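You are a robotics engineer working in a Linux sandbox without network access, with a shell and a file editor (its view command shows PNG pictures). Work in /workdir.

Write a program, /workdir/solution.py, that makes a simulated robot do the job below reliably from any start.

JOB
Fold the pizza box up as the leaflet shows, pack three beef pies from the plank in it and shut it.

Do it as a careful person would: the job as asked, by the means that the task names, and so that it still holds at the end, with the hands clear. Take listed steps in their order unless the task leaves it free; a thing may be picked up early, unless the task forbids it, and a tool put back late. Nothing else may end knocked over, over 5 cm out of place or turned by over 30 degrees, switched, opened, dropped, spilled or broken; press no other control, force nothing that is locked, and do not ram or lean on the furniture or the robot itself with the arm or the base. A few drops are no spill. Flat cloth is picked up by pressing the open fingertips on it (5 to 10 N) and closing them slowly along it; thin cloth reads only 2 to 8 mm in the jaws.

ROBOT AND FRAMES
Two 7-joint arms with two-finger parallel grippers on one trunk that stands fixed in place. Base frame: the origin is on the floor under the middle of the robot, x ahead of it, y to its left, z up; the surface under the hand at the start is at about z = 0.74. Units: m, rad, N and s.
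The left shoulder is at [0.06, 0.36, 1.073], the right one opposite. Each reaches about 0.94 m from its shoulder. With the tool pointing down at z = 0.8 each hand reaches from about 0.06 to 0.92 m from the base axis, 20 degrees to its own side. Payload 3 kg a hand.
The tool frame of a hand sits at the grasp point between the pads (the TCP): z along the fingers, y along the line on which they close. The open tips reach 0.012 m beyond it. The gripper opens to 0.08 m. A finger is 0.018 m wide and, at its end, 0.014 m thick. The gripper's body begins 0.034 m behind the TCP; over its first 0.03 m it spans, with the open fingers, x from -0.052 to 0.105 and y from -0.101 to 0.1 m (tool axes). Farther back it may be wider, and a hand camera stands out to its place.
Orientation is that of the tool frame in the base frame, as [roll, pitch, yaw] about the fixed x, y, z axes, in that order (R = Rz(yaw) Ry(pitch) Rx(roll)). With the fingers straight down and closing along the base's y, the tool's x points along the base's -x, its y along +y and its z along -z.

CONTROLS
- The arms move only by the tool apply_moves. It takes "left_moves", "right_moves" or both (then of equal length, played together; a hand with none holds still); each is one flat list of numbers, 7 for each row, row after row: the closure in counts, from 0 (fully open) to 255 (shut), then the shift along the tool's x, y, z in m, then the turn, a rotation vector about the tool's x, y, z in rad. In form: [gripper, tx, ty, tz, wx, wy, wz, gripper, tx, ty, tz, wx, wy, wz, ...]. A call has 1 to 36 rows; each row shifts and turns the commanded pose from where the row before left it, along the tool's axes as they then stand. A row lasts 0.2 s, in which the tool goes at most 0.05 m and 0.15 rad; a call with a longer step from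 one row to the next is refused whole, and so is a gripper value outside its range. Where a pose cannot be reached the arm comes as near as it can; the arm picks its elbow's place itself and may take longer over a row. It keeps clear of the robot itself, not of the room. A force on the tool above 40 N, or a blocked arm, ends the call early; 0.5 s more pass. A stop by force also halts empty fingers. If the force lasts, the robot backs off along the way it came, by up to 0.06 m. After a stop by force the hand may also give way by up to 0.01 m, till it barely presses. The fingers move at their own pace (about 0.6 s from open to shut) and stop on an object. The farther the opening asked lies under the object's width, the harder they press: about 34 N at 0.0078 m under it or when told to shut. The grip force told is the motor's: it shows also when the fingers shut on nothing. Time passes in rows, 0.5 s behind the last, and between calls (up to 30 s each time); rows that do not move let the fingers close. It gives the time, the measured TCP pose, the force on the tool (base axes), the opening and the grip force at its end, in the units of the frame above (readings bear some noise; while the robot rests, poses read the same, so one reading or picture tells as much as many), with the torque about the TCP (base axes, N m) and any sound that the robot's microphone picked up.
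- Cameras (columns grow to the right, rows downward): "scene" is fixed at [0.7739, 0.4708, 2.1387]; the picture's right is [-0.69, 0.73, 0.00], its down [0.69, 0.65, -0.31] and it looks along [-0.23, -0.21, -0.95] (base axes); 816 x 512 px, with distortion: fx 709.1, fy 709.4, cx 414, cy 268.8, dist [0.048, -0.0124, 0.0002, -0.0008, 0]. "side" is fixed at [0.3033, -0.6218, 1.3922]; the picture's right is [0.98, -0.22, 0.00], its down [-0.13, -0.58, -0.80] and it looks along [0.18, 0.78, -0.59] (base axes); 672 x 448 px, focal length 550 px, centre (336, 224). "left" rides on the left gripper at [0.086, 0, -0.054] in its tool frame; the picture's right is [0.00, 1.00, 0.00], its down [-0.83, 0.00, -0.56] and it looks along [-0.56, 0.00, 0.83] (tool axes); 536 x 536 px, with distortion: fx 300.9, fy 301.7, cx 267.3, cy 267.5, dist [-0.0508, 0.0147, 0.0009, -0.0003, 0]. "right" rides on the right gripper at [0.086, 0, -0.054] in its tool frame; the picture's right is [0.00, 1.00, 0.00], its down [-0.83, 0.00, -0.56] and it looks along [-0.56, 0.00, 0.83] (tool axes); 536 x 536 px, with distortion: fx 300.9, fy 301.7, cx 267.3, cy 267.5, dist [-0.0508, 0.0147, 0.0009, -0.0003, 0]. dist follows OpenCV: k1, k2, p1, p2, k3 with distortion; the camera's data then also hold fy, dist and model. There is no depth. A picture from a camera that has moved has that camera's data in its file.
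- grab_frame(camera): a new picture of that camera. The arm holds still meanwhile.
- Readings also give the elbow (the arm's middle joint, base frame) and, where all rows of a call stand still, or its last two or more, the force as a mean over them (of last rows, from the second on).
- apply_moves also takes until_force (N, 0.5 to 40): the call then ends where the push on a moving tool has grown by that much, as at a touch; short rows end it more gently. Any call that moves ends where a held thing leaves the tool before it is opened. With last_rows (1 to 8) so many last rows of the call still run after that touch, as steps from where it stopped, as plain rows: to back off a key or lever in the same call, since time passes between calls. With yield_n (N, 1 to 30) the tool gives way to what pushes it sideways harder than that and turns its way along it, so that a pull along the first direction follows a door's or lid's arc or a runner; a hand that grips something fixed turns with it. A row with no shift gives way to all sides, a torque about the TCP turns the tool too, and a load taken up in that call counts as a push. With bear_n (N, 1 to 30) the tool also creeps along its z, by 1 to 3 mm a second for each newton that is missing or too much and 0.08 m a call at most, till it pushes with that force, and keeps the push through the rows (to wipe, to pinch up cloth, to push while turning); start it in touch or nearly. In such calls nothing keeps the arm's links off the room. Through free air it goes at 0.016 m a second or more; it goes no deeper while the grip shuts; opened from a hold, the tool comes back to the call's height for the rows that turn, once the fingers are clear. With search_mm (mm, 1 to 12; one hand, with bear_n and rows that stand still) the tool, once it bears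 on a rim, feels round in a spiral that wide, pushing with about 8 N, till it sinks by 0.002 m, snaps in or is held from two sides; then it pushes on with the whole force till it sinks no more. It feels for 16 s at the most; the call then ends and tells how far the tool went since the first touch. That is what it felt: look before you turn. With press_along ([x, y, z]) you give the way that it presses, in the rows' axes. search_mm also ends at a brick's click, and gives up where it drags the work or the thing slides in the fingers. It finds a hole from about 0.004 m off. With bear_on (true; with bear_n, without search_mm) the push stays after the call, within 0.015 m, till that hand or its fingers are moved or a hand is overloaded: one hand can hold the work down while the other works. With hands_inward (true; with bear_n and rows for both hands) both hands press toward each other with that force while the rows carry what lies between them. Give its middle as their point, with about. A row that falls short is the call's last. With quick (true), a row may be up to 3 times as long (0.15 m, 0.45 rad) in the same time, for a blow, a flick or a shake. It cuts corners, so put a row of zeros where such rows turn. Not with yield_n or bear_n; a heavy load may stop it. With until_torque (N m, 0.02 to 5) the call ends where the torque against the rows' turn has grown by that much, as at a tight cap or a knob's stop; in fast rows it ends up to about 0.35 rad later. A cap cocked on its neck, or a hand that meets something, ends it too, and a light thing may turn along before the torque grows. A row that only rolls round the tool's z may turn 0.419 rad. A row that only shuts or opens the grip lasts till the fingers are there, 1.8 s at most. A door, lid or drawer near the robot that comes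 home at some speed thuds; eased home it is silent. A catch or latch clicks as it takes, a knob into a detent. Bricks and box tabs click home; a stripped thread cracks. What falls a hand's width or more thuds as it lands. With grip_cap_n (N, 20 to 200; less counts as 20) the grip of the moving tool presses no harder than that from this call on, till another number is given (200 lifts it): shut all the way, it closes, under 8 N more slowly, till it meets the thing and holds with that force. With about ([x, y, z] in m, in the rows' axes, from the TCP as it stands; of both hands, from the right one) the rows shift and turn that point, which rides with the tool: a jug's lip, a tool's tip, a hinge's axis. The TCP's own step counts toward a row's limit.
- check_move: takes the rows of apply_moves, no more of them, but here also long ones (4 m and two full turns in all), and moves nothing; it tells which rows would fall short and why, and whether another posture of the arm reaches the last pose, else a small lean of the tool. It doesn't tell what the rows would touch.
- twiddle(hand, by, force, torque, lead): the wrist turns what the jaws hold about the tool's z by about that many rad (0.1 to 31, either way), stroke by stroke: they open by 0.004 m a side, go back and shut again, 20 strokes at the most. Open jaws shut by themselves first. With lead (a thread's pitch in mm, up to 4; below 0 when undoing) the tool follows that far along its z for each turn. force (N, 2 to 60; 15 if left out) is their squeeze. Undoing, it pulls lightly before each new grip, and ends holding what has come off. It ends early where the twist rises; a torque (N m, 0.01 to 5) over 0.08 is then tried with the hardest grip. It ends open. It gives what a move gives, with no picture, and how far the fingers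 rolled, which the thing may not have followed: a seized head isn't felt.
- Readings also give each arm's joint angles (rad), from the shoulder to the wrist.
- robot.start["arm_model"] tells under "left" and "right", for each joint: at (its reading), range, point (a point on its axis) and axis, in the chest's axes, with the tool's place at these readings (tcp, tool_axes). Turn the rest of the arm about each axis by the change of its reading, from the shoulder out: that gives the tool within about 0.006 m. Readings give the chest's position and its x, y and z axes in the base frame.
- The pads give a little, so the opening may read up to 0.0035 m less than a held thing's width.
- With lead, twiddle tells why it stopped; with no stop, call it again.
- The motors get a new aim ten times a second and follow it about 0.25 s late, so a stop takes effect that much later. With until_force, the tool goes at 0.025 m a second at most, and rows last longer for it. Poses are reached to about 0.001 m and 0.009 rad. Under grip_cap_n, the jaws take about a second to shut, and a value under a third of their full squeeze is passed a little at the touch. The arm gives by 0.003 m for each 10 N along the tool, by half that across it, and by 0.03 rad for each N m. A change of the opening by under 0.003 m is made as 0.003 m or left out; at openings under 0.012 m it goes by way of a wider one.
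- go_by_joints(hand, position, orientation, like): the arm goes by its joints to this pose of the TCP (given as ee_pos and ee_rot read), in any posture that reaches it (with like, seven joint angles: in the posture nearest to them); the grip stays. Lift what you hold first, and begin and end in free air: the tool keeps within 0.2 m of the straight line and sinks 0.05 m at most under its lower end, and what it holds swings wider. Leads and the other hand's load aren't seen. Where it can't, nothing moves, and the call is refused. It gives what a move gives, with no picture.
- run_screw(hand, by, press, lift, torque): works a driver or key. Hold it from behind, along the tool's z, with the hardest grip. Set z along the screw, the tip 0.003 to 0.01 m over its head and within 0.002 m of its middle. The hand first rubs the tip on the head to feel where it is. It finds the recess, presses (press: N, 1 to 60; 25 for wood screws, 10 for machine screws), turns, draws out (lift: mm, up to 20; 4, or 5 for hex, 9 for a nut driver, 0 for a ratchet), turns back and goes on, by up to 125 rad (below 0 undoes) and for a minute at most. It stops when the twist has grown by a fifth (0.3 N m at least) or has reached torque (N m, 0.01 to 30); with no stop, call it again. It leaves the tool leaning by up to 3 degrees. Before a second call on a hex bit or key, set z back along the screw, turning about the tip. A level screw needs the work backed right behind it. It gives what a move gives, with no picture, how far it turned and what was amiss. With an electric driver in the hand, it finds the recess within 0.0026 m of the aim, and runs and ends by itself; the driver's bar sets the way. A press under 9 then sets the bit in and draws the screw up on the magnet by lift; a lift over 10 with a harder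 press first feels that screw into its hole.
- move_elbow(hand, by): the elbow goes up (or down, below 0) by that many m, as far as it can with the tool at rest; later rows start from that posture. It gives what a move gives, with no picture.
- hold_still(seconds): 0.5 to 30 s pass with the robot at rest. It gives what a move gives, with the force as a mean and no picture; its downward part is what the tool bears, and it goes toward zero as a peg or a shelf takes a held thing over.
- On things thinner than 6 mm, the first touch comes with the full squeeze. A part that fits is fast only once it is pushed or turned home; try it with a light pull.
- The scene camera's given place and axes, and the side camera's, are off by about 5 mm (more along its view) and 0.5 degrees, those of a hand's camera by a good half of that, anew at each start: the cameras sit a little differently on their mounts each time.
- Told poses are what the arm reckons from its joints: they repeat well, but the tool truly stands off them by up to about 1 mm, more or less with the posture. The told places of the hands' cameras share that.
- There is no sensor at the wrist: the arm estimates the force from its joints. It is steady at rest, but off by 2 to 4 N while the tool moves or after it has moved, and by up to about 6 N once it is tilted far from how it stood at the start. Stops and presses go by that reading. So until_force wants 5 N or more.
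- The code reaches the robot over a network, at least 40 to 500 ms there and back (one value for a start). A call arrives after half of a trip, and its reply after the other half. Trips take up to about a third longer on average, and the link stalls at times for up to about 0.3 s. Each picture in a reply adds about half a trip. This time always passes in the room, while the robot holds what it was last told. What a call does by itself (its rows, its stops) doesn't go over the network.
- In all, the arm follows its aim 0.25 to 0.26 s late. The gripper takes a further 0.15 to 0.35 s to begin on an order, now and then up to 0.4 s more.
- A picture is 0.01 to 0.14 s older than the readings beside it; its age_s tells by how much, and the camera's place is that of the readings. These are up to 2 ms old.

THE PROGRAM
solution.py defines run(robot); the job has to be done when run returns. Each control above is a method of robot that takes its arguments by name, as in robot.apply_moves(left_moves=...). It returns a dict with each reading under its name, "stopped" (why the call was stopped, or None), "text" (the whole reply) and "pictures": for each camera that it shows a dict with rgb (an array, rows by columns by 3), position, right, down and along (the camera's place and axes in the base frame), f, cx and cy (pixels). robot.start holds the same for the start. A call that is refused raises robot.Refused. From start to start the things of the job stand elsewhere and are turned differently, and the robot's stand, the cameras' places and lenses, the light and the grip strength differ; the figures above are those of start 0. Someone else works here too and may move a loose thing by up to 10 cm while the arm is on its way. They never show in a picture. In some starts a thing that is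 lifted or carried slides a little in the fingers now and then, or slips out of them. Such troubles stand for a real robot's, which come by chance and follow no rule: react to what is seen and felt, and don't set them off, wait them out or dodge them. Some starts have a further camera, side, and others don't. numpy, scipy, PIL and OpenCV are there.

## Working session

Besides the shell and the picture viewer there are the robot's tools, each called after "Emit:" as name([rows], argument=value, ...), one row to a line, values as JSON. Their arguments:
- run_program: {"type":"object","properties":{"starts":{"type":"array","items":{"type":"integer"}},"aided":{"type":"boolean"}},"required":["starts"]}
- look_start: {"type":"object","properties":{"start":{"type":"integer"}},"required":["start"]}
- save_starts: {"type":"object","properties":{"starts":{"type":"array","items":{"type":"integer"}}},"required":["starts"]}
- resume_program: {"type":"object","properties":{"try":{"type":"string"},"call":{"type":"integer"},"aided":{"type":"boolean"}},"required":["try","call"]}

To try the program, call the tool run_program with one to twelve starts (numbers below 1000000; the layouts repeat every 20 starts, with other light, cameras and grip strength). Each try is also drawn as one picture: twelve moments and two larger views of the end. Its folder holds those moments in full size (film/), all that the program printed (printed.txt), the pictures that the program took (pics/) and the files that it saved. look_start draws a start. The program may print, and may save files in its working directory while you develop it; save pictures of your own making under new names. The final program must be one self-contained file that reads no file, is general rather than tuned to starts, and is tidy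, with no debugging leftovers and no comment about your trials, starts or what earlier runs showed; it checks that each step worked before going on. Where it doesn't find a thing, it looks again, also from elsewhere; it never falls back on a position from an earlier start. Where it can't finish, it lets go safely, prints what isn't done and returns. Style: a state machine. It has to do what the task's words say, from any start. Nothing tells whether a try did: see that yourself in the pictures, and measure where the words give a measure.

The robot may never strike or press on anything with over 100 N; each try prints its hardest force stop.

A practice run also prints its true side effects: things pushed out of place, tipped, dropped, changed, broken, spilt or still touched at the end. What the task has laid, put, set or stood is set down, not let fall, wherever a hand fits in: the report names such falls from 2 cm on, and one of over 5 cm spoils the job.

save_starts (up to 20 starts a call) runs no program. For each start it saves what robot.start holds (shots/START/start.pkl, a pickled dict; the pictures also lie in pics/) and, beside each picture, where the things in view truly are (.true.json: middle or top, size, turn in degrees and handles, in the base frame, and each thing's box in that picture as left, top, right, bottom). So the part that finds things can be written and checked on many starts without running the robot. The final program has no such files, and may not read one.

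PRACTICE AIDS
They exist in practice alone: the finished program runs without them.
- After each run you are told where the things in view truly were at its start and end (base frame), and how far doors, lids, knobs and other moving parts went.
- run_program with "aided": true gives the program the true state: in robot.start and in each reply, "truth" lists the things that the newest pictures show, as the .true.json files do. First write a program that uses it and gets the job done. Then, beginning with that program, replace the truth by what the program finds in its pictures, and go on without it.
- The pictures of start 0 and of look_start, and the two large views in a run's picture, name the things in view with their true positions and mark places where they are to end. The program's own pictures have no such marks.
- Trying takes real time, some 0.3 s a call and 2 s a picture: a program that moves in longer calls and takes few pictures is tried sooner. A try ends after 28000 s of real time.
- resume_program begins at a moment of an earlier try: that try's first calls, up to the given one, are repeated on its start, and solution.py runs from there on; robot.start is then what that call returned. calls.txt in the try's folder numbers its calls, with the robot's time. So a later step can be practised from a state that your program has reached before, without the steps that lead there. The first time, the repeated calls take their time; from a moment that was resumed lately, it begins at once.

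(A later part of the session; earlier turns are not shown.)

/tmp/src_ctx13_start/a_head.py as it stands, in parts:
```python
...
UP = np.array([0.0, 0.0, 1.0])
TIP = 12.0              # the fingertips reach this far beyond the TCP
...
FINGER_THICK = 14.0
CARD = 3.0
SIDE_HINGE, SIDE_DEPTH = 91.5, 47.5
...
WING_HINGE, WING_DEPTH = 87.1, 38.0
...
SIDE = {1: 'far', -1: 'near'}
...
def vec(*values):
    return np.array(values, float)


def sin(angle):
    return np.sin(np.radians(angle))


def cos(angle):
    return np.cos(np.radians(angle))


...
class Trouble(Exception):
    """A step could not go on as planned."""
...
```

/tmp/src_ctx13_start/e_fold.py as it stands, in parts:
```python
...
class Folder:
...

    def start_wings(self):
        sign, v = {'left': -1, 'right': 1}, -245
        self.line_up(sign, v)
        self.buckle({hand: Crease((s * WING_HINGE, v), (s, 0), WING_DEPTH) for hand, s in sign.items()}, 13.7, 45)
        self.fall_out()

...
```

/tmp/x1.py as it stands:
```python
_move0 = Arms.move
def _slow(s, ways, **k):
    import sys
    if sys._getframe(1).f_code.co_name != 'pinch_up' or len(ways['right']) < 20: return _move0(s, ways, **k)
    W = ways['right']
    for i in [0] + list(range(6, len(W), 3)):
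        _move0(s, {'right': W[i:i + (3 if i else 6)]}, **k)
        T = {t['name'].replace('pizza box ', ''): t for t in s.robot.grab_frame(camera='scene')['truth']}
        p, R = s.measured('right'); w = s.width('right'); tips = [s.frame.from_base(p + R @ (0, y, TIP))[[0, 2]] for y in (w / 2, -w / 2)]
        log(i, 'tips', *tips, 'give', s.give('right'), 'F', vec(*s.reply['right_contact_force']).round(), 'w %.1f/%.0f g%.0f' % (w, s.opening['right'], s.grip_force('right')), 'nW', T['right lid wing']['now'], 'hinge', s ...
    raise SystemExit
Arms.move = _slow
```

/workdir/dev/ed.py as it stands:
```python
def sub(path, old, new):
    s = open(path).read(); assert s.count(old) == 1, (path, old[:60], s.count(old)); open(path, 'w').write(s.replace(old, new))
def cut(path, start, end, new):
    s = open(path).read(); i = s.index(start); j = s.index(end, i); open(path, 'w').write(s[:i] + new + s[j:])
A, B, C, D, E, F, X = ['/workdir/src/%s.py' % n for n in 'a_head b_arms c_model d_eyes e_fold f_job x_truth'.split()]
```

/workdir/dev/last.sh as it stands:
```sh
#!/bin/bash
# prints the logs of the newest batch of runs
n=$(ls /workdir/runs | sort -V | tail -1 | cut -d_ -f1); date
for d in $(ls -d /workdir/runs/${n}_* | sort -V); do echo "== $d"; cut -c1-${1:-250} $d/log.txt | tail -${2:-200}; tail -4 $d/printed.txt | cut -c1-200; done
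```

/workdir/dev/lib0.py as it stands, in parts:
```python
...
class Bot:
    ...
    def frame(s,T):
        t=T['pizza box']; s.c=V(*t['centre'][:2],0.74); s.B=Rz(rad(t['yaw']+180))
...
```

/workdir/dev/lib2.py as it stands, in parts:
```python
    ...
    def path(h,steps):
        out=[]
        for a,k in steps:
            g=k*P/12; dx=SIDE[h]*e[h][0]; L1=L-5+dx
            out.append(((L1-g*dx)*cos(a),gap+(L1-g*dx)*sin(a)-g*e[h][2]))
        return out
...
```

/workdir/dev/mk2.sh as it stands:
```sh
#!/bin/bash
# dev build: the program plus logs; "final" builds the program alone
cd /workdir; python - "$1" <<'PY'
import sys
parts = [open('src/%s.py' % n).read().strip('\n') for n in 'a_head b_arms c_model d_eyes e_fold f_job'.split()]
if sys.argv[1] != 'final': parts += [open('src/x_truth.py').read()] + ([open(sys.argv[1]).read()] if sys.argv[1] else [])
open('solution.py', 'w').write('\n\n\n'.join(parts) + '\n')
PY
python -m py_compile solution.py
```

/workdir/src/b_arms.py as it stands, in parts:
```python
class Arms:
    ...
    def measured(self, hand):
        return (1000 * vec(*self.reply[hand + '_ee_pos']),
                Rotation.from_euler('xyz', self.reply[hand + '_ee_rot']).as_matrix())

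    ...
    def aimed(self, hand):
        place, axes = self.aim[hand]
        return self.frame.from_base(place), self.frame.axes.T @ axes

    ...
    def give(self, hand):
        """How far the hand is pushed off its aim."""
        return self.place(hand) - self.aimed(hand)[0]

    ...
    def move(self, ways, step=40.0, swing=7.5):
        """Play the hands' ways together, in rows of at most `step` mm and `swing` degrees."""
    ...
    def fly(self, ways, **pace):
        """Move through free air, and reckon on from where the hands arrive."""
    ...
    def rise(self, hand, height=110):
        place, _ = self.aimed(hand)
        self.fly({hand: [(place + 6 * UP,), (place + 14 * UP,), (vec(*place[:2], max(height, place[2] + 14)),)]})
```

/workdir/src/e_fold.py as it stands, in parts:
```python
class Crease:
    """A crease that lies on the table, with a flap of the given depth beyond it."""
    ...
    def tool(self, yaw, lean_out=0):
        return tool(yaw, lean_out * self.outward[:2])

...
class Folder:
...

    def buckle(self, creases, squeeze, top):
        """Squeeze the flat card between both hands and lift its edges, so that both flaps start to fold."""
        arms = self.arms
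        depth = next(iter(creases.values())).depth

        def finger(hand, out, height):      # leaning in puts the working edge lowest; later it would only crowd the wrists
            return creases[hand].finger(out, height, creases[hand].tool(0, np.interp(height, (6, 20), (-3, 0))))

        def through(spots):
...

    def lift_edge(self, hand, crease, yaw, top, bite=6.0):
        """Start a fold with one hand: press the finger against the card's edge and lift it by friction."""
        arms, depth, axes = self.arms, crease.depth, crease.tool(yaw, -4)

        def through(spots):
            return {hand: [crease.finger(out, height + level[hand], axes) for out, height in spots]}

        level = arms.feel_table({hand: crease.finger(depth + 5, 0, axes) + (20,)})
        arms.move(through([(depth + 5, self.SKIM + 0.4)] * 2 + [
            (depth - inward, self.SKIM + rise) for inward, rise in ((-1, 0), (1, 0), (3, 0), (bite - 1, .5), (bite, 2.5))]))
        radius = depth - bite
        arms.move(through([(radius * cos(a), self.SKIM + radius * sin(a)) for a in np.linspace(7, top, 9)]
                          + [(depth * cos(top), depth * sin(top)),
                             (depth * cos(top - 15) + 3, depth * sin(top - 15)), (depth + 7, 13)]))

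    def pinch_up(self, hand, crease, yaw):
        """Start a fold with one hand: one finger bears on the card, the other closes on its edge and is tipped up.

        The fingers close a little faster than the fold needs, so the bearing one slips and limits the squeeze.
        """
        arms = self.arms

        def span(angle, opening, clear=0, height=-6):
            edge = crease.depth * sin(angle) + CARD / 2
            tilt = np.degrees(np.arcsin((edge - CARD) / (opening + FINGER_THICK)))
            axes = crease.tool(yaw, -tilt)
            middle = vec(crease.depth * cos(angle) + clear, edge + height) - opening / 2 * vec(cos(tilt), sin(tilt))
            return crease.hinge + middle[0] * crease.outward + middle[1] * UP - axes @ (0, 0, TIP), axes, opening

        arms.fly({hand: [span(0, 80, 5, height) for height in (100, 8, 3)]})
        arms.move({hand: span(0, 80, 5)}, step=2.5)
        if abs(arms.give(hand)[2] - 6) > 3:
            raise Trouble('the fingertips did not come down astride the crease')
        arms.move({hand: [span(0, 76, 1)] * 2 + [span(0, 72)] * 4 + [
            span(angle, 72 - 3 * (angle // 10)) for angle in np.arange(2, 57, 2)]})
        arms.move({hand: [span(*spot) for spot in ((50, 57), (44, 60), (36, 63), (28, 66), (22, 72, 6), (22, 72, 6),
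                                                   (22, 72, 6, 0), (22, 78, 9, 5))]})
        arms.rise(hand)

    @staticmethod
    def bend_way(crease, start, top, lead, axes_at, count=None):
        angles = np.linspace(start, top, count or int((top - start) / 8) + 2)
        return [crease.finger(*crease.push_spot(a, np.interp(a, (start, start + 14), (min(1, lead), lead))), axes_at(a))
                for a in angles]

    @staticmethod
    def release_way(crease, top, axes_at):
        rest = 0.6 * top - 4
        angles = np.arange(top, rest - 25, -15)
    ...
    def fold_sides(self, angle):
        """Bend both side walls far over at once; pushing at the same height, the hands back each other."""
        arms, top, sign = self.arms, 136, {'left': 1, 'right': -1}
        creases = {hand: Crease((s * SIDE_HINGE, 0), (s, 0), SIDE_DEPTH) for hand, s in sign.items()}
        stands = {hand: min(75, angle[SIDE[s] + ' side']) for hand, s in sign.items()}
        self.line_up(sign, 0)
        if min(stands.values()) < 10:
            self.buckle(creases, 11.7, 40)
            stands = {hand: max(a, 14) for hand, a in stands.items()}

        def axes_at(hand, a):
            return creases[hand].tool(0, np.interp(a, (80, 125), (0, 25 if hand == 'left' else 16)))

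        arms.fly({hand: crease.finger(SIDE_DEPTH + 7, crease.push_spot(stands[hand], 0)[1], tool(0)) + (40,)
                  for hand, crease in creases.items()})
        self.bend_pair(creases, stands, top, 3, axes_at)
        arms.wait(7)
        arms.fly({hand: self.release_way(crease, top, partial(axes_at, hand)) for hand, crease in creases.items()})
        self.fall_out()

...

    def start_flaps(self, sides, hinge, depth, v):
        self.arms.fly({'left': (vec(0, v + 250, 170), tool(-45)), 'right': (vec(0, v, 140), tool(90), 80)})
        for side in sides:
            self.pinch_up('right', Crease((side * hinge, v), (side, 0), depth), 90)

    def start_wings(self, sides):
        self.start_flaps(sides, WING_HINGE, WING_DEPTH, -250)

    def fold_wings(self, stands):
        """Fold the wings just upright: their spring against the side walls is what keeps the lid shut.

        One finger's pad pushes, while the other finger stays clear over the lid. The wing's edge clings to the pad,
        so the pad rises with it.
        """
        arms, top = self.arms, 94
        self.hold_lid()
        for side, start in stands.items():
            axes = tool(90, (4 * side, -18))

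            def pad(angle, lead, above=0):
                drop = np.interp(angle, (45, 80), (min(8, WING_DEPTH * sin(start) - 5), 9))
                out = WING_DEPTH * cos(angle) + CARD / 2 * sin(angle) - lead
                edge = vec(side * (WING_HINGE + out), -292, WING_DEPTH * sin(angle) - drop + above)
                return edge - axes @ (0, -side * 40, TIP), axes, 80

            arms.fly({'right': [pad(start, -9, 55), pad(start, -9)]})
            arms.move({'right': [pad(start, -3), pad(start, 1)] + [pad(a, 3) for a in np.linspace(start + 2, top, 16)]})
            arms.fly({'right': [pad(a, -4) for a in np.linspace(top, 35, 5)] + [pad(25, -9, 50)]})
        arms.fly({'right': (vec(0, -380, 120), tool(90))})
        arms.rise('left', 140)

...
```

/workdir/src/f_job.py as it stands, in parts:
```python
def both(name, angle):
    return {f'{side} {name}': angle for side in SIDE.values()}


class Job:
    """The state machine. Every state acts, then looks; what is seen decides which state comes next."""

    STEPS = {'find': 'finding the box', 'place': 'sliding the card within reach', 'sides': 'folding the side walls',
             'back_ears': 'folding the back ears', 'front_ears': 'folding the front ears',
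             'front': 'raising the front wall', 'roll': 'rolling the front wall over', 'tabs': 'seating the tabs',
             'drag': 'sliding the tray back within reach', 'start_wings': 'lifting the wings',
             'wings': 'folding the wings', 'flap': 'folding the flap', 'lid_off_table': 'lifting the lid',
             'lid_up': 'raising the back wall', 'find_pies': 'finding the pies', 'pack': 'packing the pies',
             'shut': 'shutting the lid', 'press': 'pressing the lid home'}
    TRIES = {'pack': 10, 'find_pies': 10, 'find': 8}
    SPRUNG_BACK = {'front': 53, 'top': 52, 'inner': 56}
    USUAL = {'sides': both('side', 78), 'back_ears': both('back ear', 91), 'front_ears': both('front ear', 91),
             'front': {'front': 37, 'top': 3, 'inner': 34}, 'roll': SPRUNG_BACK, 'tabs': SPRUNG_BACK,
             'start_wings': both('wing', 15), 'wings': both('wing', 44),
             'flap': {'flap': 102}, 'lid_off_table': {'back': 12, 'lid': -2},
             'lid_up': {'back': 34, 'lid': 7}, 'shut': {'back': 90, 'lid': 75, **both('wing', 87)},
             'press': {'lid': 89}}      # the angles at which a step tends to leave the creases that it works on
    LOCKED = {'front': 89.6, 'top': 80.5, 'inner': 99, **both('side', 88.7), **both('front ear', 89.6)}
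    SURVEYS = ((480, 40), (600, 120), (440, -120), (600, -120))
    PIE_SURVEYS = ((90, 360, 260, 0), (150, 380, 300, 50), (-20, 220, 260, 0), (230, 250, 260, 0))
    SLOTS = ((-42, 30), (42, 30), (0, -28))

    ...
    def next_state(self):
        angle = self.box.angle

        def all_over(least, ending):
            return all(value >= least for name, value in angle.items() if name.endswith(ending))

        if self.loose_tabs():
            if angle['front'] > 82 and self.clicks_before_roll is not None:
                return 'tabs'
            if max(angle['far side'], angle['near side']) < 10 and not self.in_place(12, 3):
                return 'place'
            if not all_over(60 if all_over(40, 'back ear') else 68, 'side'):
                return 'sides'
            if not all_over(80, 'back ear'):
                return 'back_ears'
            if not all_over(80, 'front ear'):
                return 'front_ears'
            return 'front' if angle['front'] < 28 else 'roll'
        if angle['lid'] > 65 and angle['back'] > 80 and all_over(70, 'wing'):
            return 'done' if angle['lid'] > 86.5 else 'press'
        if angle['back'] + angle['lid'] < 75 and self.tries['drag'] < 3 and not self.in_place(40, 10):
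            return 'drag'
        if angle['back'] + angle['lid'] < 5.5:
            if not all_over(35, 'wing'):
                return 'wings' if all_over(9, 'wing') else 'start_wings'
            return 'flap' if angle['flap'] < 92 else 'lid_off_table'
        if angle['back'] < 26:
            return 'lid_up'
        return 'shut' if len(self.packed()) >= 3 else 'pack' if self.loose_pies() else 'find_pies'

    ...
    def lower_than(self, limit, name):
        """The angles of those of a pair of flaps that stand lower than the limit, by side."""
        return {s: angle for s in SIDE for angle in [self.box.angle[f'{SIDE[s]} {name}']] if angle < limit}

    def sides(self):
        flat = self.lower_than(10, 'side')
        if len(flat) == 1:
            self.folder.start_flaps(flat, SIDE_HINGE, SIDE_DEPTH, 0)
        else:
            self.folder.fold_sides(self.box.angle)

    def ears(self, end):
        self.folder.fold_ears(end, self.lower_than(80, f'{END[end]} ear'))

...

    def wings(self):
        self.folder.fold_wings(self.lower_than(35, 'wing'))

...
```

```bash
cd /workdir; python - <<'PY'
import sys; sys.path.insert(0,'dev')
from ed import *
cut(E, "    def pinch_up", "    @staticmethod\n    def bend_way", '''    def pinch_up(self, hand, crease, yaw):
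        """Start a fold with one hand: one finger bears on the card, the other closes on its edge and is tipped up."""
        arms, sag = self.arms, 2.2      # by which the load on one finger turns the hand back

        def span(angle, width, squeeze=0, clear=0, height=-11):
            edge = crease.depth * sin(angle) + 1
            tilt = np.degrees(np.arcsin((edge - CARD) / (width + FINGER_THICK)))
            middle = vec(crease.depth * cos(angle) + clear, edge + height) - width / 2 * vec(cos(tilt), sin(tilt))
            place = crease.hinge + middle[0] * crease.outward + middle[1] * UP - crease.tool(yaw, -tilt) @ (0, 0, TIP)
            return place, crease.tool(yaw, -tilt - sag), width - squeeze

        arms.fly({hand: [span(0, 80, clear=5, height=height) for height in (100, 10, 4)]})
        arms.move({hand: [span(0, 80, clear=5)] * 2}, step=2.5)
        if abs(arms.give(hand)[2] - 10) > 3:
            raise Trouble('the fingertips did not come down astride the crease')
        sag = np.degrees(np.arcsin((arms.aim[hand][1] - arms.measured(hand)[1])[:, 2] @ arms.frame.axes @ crease.outward))
        arms.move({hand: [span(0, 76, clear=1)] * 2 + [span(0, 75, 5)] * 4
                   + [span(angle, 75 - 3 * (angle // 14), 5) for angle in np.arange(2, 57, 2)]})
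        arms.move({hand: [span(*spot) for spot in ((50, 63), (42, 66), (34, 69), (26, 72), (22, 76, 0, 4), (22, 76, 0, 4),
                                                   (22, 76, 0, 4, -3), (22, 80, 0, 8, 5))]})
        arms.rise(hand)

''')
PY
python dev/rs.py 107_start30 start_wings:0 /tmp/x1.py
```

```text
call 200 [503. -22.  -0.  90.  80.  99.   0.   0.   1.  89.  21.  90.  90.  89.
   3.  90.  92.]
```

Emit:
resume_program(try="107_start30", call=200, aided=true)

```text
start 30: the program ran to its end; ended at 510 s after 31 calls; force stops 0; side effects: pz box lid is still touched; pz box right dust is still touched; picture: runs/114_start30/film.png
truly, at the start (base frame, m): pizza box middle [0.606, 0.196, 0.741], turned 171.0 degrees; beef pie middle [0.68, 0.505, 0.766], turned -94.0 degrees; pizza box inside top [0.606, 0.194, 0.743], turned 171.0 degrees; beef pie middle [0.581, 0.499, 0.766], turned -54.0 degrees; beef pie middle [0.484, 0.517, 0.766], turned -14.0 degrees; pizza box back wall middle [0.588, 0.077, 0.741], turned to -0.0 degrees (shut 90.0, open 0.0); pizza box right back ear middle [0.474, 0.095, 0.741], turned to 0.0 degrees (shut 90.0, open 0.0); pizza box right side middle [0.492, 0.214, 0.741], turned to 0.0 degrees (shut 90.0, open 0.0); pizza box left back ear middle [0.702, 0.06, 0.741], turned to 0.0 degrees (shut 90.0, open 0.0); pizza box lid middle [0.57, -0.037, 0.741], turned to 0.0 degrees (shut 90.0, open 0.0); plank middle [0.581, 0.505, 0.746], turned 86.0 degrees; pizza box left side middle [0.72, 0.178, 0.741], turned to 0.0 degrees (shut 90.0, open 0.0); pizza box right front ear middle [0.511, 0.335, 0.741], turned to -0.0 degrees (shut 90.0, open 0.0); pizza box right lid wing middle [0.465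, -0.024, 0.741], turned to 0.0 degrees (shut 90.0, open 0.0); pizza box left lid wing middle [0.674, -0.057, 0.741], turned to 0.0 degrees (shut 90.0, open 0.0); pizza box front wall middle [0.625, 0.315, 0.741], turned to -0.0 degrees (shut 90.0, open 0.0)
truly, at the end (base frame, m): pizza box middle [0.509, -0.021, 0.742], turned -180.0 degrees; beef pie middle [0.68, 0.505, 0.766], turned -94.0 degrees; pizza box inside top [0.509, -0.023, 0.743], turned -180.0 degrees; beef pie middle [0.581, 0.499, 0.766], turned -54.0 degrees; beef pie middle [0.484, 0.517, 0.766], turned -14.0 degrees; pizza box right lid wing middle [0.411, -0.261, 0.756], turned to 49.9 degrees (shut 90.0, open 0.0); pizza box lid middle [0.51, -0.258, 0.741], turned to 0.1 degrees (shut 90.0, open 0.0); pizza box lid flap middle [0.51, -0.369, 0.741], turned to 0.3 degrees (shut 90.0, open 0.0); pizza box wall top middle [0.508, 0.072, 0.79], turned to 79.8 degrees (shut 90.0, open 0.0); pizza box back wall middle [0.509, -0.142, 0.741], turned to -0.1 degrees (shut 90.0, open 0.0); pizza box right back ear middle [0.444, -0.114, 0.766], turned to 91.0 degrees (shut 90.0, open 0.0); pizza box right side middle [0.417, -0.022, 0.766], turned to 88.7 degrees (shut 90.0, open 0.0); pizza box inner wall middle [0.508, 0.068, 0.767], turned to 99.2 degrees (shut 90.0, open 0.0); pizza box front wall middle [0.508, 0.075, 0.766], turned to 89.5 degrees (shut 90.0, open 0.0); pizza box left side middle [0.601, -0.021, 0.766], turned to 88.7 degrees (shut 90.0, open 0.0); pizza box left back ear middle [0.574, -0.114, 0.766], turned to 90.4 degrees (shut 90.0, open 0.0)
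truly, parts that move: pizza box back wall turns from 90 (shut) to 0 (open) degrees: -0 at the start, -0.1 to 0.1 on the way, -0.1 at the end; pizza box right back ear turns from 90 (shut) to 0 (open) degrees: 0 at the start, 0 to 91 on the way, 91 at the end; pizza box right side turns from 90 (shut) to 0 (open) degrees: 0 at the start, 0 to 88.7 on the way, 88.7 at the end; pizza box left back ear turns from 90 (shut) to 0 (open) degrees: 0 at the start, 0 to 90.4 on the way, 90.4 at the end; pizza box lid turns from 90 (shut) to 0 (open) degrees: 0 at the start, -0.1 to 0.1 on the way, 0.1 at the end; pizza box left side turns from 90 (shut) to 0 (open) degrees: 0 at the start, 0 to 88.7 on the way, 88.7 at the end; pizza box right front ear turns from 90 (shut) to 0 (open) degrees: -0 at the start, -0 to -0 on the way, -0 at the end; pizza box right lid wing turns from 90 (shut) to 0 (open) degrees: 0 at the start, 0 to 49.9 on the way, 49.9 at the end
```

```bash
cd /workdir; dev/last.sh
```

```text
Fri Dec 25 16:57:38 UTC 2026
== /workdir/runs/114_start30
find          t=471 box 503 -22 -0.2 front=90 top=80 inner=99 fS=89 fW=22 fFe=90 fBe=90 nS=89 nW=3 nFe=90 nBe=92 !TRUE [-0.1 -0.1 -0.2] nFe=0
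0 tips [-124.8    0.7] [-49.2   2.3] give [ 0.6  0.6 10.7] F [-11.  -2.  27.] w 75.7/70 g20 nW 1.5 hinge [-85.   1.]
6 tips [-124.5    4. ] [-49.2   2.6] give [ 0.5  0.8 10.2] F [-10.  -2.  25.] w 75.3/70 g20 nW 6.3 hinge [-85.   1.]
9 tips [-124.     7.5] [-49.3   2.7] give [0.2 0.9 9.7] F [-10.  -1.  25.] w 74.9/70 g18 nW 11.3 hinge [-85.   1.]
12 tips [-122.7   11. ] [-51.7   3. ] give [0.3 0.9 9.3] F [-13.   2.  27.] w 71.4/67 g14 nW 16.1 hinge [-84.   1.]
15 tips [-120.7   13.9] [-50.5   3.2] give [0.6 1.1 8.7] F [-10.   1.  23.] w 71.0/67 g13 nW 20.6 hinge [-83.   1.]
18 tips [-118.7   17.6] [-53.5   3.6] give [0.2 1.1 8.6] F [-10.  -1.  26.] w 66.7/64 g10 nW 26.5 hinge [-82.   1.]
21 tips [-115.6   20.5] [-51.7   4. ] give [0.8 1.2 8.4] F [-10.  -0.  24.] w 65.9/64 g7 nW 31.0 hinge [-81.   1.]
24 tips [-113.1   24.3] [-51.6   5.2] give [1.5 1.  9. ] F [-5.  1. 23.] w 64.4/61 g12 nW 37.5 hinge [-80.   1.]
27 tips [-110.6   27. ] [-51.2   5.5] give [0.6 1.1 8.7] F [-11.   1.  26.] w 63.2/61 g6 nW 42.3 hinge [-80.   1.]
30 tips [-108.4   28.9] [-50.4   5.8] give [-0.6  1.1  8.4] F [-11.  -0.  26.] w 62.4/61 g4 nW 45.7 hinge [-79.   1.]
33 tips [-106.    30.8] [-50.2   6.6] give [1.3 1.  9.2] F [-8. -0. 27.] w 60.8/58 g9 nW 49.9 hinge [-79.   1.]
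```

```bash
cd /workdir; python - <<'PY'
import sys; sys.path.insert(0,'dev')
from ed import *
cut(E, "    def buckle(self", "    def lift_edge", "")
cut(E, "    def pinch_up", "    @staticmethod\n    def bend_way", '''    def pinch_up(self, crease):
        """Start a fold to one side: one finger bears on the card, the other closes on its edge and is tipped up."""
        arms, sag = self.arms, 2.0      # by which the load on one finger turns the hand back

        def span(angle, width, squeeze=0, clear=0, height=-10):
            edge = crease.depth * sin(angle) + 1
            tilt = np.degrees(np.arcsin((edge - CARD) / (width + FINGER_THICK)))
            out = crease.depth * cos(angle) + angle / 12 + clear        # the flap lags a little
            middle = vec(out, edge + height) - width / 2 * vec(cos(tilt), sin(tilt))
            place = crease.hinge + middle[0] * crease.outward + middle[1] * UP - crease.tool(90, -tilt) @ (0, 0, TIP)
            return place, crease.tool(90, -tilt - sag), width - squeeze

        arms.fly({'left': (vec(0, crease.hinge[1] + 260, 170), tool(-45)), 'right': span(0, 80, clear=5, height=120)})
        arms.fly({'right': [span(0, 80, clear=5, height=height) for height in (10, 4)]})
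        arms.move({'right': [span(0, 80, clear=5)] * 2}, step=2.5)
        if abs(arms.give('right')[2] - 9.5) > 3:
            raise Trouble('the fingertips did not come down astride the crease')
        sag = np.degrees((arms.aimed('right')[1] - arms.frame.axes.T @ arms.measured('right')[1])[:, 2] @ crease.outward)
        arms.move({'right': [span(0, 76, clear=1)] * 2 + [span(0, 75, 5, 1)] * 4
                   + [span(angle, 75 - 3 * (angle // 10), 5, 1) for angle in range(2, 59, 2)]})
        arms.move({'right': [span(*spot) for spot in ((52, 60), (44, 63), (36, 66), (28, 69), (24, 74, 0, 4), (24, 74, 0, 4),
                                                      (24, 74, 0, 4, -3), (24, 80, 0, 8, 5))]})
        arms.rise('right')

''')
cut(E, "    def start_flaps(self", "    def fold_wings", "")
sub(E, '''        if min(stands.values()) < 10:
            self.buckle(creases, 11.7, 40)
            stands = {hand: max(a, 14) for hand, a in stands.items()}
''', '')
cut(F, "    def sides(self):", "    def ears", '''    def start_one(self, name, hinge, depth, v):
        side = max(self.lower_than(11, name))
        self.usual = {f'{SIDE[side]} {name}': 21}
        self.folder.pinch_up(Crease((side * hinge, v), (side, 0), depth))

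    def start_side(self):
        self.start_one('side', SIDE_HINGE, SIDE_DEPTH, 0)

    def sides(self):
        self.folder.fold_sides(self.box.angle)

''')
cut(F, "    def start_wings(self):", "    def wings", '''    def start_wing(self):
        self.start_one('wing', WING_HINGE, WING_DEPTH, -250)

''')
sub(F, "'place': 'sliding the card within reach', 'sides': 'folding the side walls',\n", "'place': 'sliding the card within reach',\n             'start_side': 'lifting the side walls', 'sides': 'folding the side walls',\n")
sub(F, "'start_wings': 'lifting the wings'", "'start_wing': 'lifting the wings'")
sub(F, "'start_wings': both('wing', 15), ", "")
sub(F, "TRIES = {'pack': 10, 'find_pies': 10, 'find': 8}", "TRIES = {'find': 8, 'start_side': 8, 'start_wing': 8, 'find_pies': 10, 'pack': 10}")
sub(F, '''            if not all_over(60 if all_over(40, 'back ear') else 68, 'side'):
                return 'sides'
''', '''            if not all_over(60 if all_over(40, 'back ear') else 68, 'side'):
                return 'sides' if all_over(11, 'side') else 'start_side'
''')
sub(F, "return 'wings' if all_over(9, 'wing') else 'start_wings'", "return 'wings' if all_over(11, 'wing') else 'start_wing'")
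PY
sed -n '/def lift_edge/,/def pinch_up/p;/def fold_sides/,/def line_up/p' src/e_fold.py; grep -n "feel_table" src/*.py; dev/mk2.sh
```

```text
    def lift_edge(self, hand, crease, yaw, top, bite=6.0):
        """Start a fold with one hand: press the finger against the card's edge and lift it by friction."""
        arms, depth, axes = self.arms, crease.depth, crease.tool(yaw, -4)

        def through(spots):
            return {hand: [crease.finger(out, height + level[hand], axes) for out, height in spots]}

        level = arms.feel_table({hand: crease.finger(depth + 5, 0, axes) + (20,)})
        arms.move(through([(depth + 5, self.SKIM + 0.4)] * 2 + [
            (depth - inward, self.SKIM + rise) for inward, rise in ((-1, 0), (1, 0), (3, 0), (bite - 1, .5), (bite, 2.5))]))
        radius = depth - bite
        arms.move(through([(radius * cos(a), self.SKIM + radius * sin(a)) for a in np.linspace(7, top, 9)]
                          + [(depth * cos(top), depth * sin(top)),
                             (depth * cos(top - 15) + 3, depth * sin(top - 15)), (depth + 7, 13)]))

    def pinch_up(self, crease):
    def fold_sides(self, angle):
        """Bend both side walls far over at once; pushing at the same height, the hands back each other."""
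        arms, top, sign = self.arms, 136, {'left': 1, 'right': -1}
        creases = {hand: Crease((s * SIDE_HINGE, 0), (s, 0), SIDE_DEPTH) for hand, s in sign.items()}
        stands = {hand: min(75, angle[SIDE[s] + ' side']) for hand, s in sign.items()}
        self.line_up(sign, 0)

        def axes_at(hand, a):
            return creases[hand].tool(0, np.interp(a, (80, 125), (0, 25 if hand == 'left' else 16)))

        arms.fly({hand: crease.finger(SIDE_DEPTH + 7, crease.push_spot(stands[hand], 0)[1], tool(0)) + (40,)
                  for hand, crease in creases.items()})
        self.bend_pair(creases, stands, top, 3, axes_at)
        arms.wait(7)
        arms.fly({hand: self.release_way(crease, top, partial(axes_at, hand)) for hand, crease in creases.items()})
        self.fall_out()

    def bend_pair(self, creases, stands, top, lead, axes_at):
        """Bend two facing flaps to `top` at one pace, and make sure on the way that each finger has its flap."""
        arms, midway = self.arms, np.clip(max(stands.values()) + 10, 55, top - 3)
        arms.move({hand: self.bend_way(crease, stands[hand], midway, lead, partial(axes_at, hand), 7)
                   for hand, crease in creases.items()})
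        if sum(arms.give(hand) @ crease.outward for hand, crease in creases.items()) < 1.5:
            raise Trouble('a flap has not come up')
        arms.move({hand: [crease.finger(*crease.push_spot(a, lead), axes_at(hand, a))
                          for a in np.linspace(midway, top, int((top - midway) / 6) + 2)[1:]]
                   for hand, crease in creases.items()})

    def line_up(self, sign, v, height=120):
src/b_arms.py:169:    def feel_table(self, poses):
src/e_fold.py:88:        level = arms.feel_table({hand: crease.finger(depth + 5, 0, axes) + (20,)})
```

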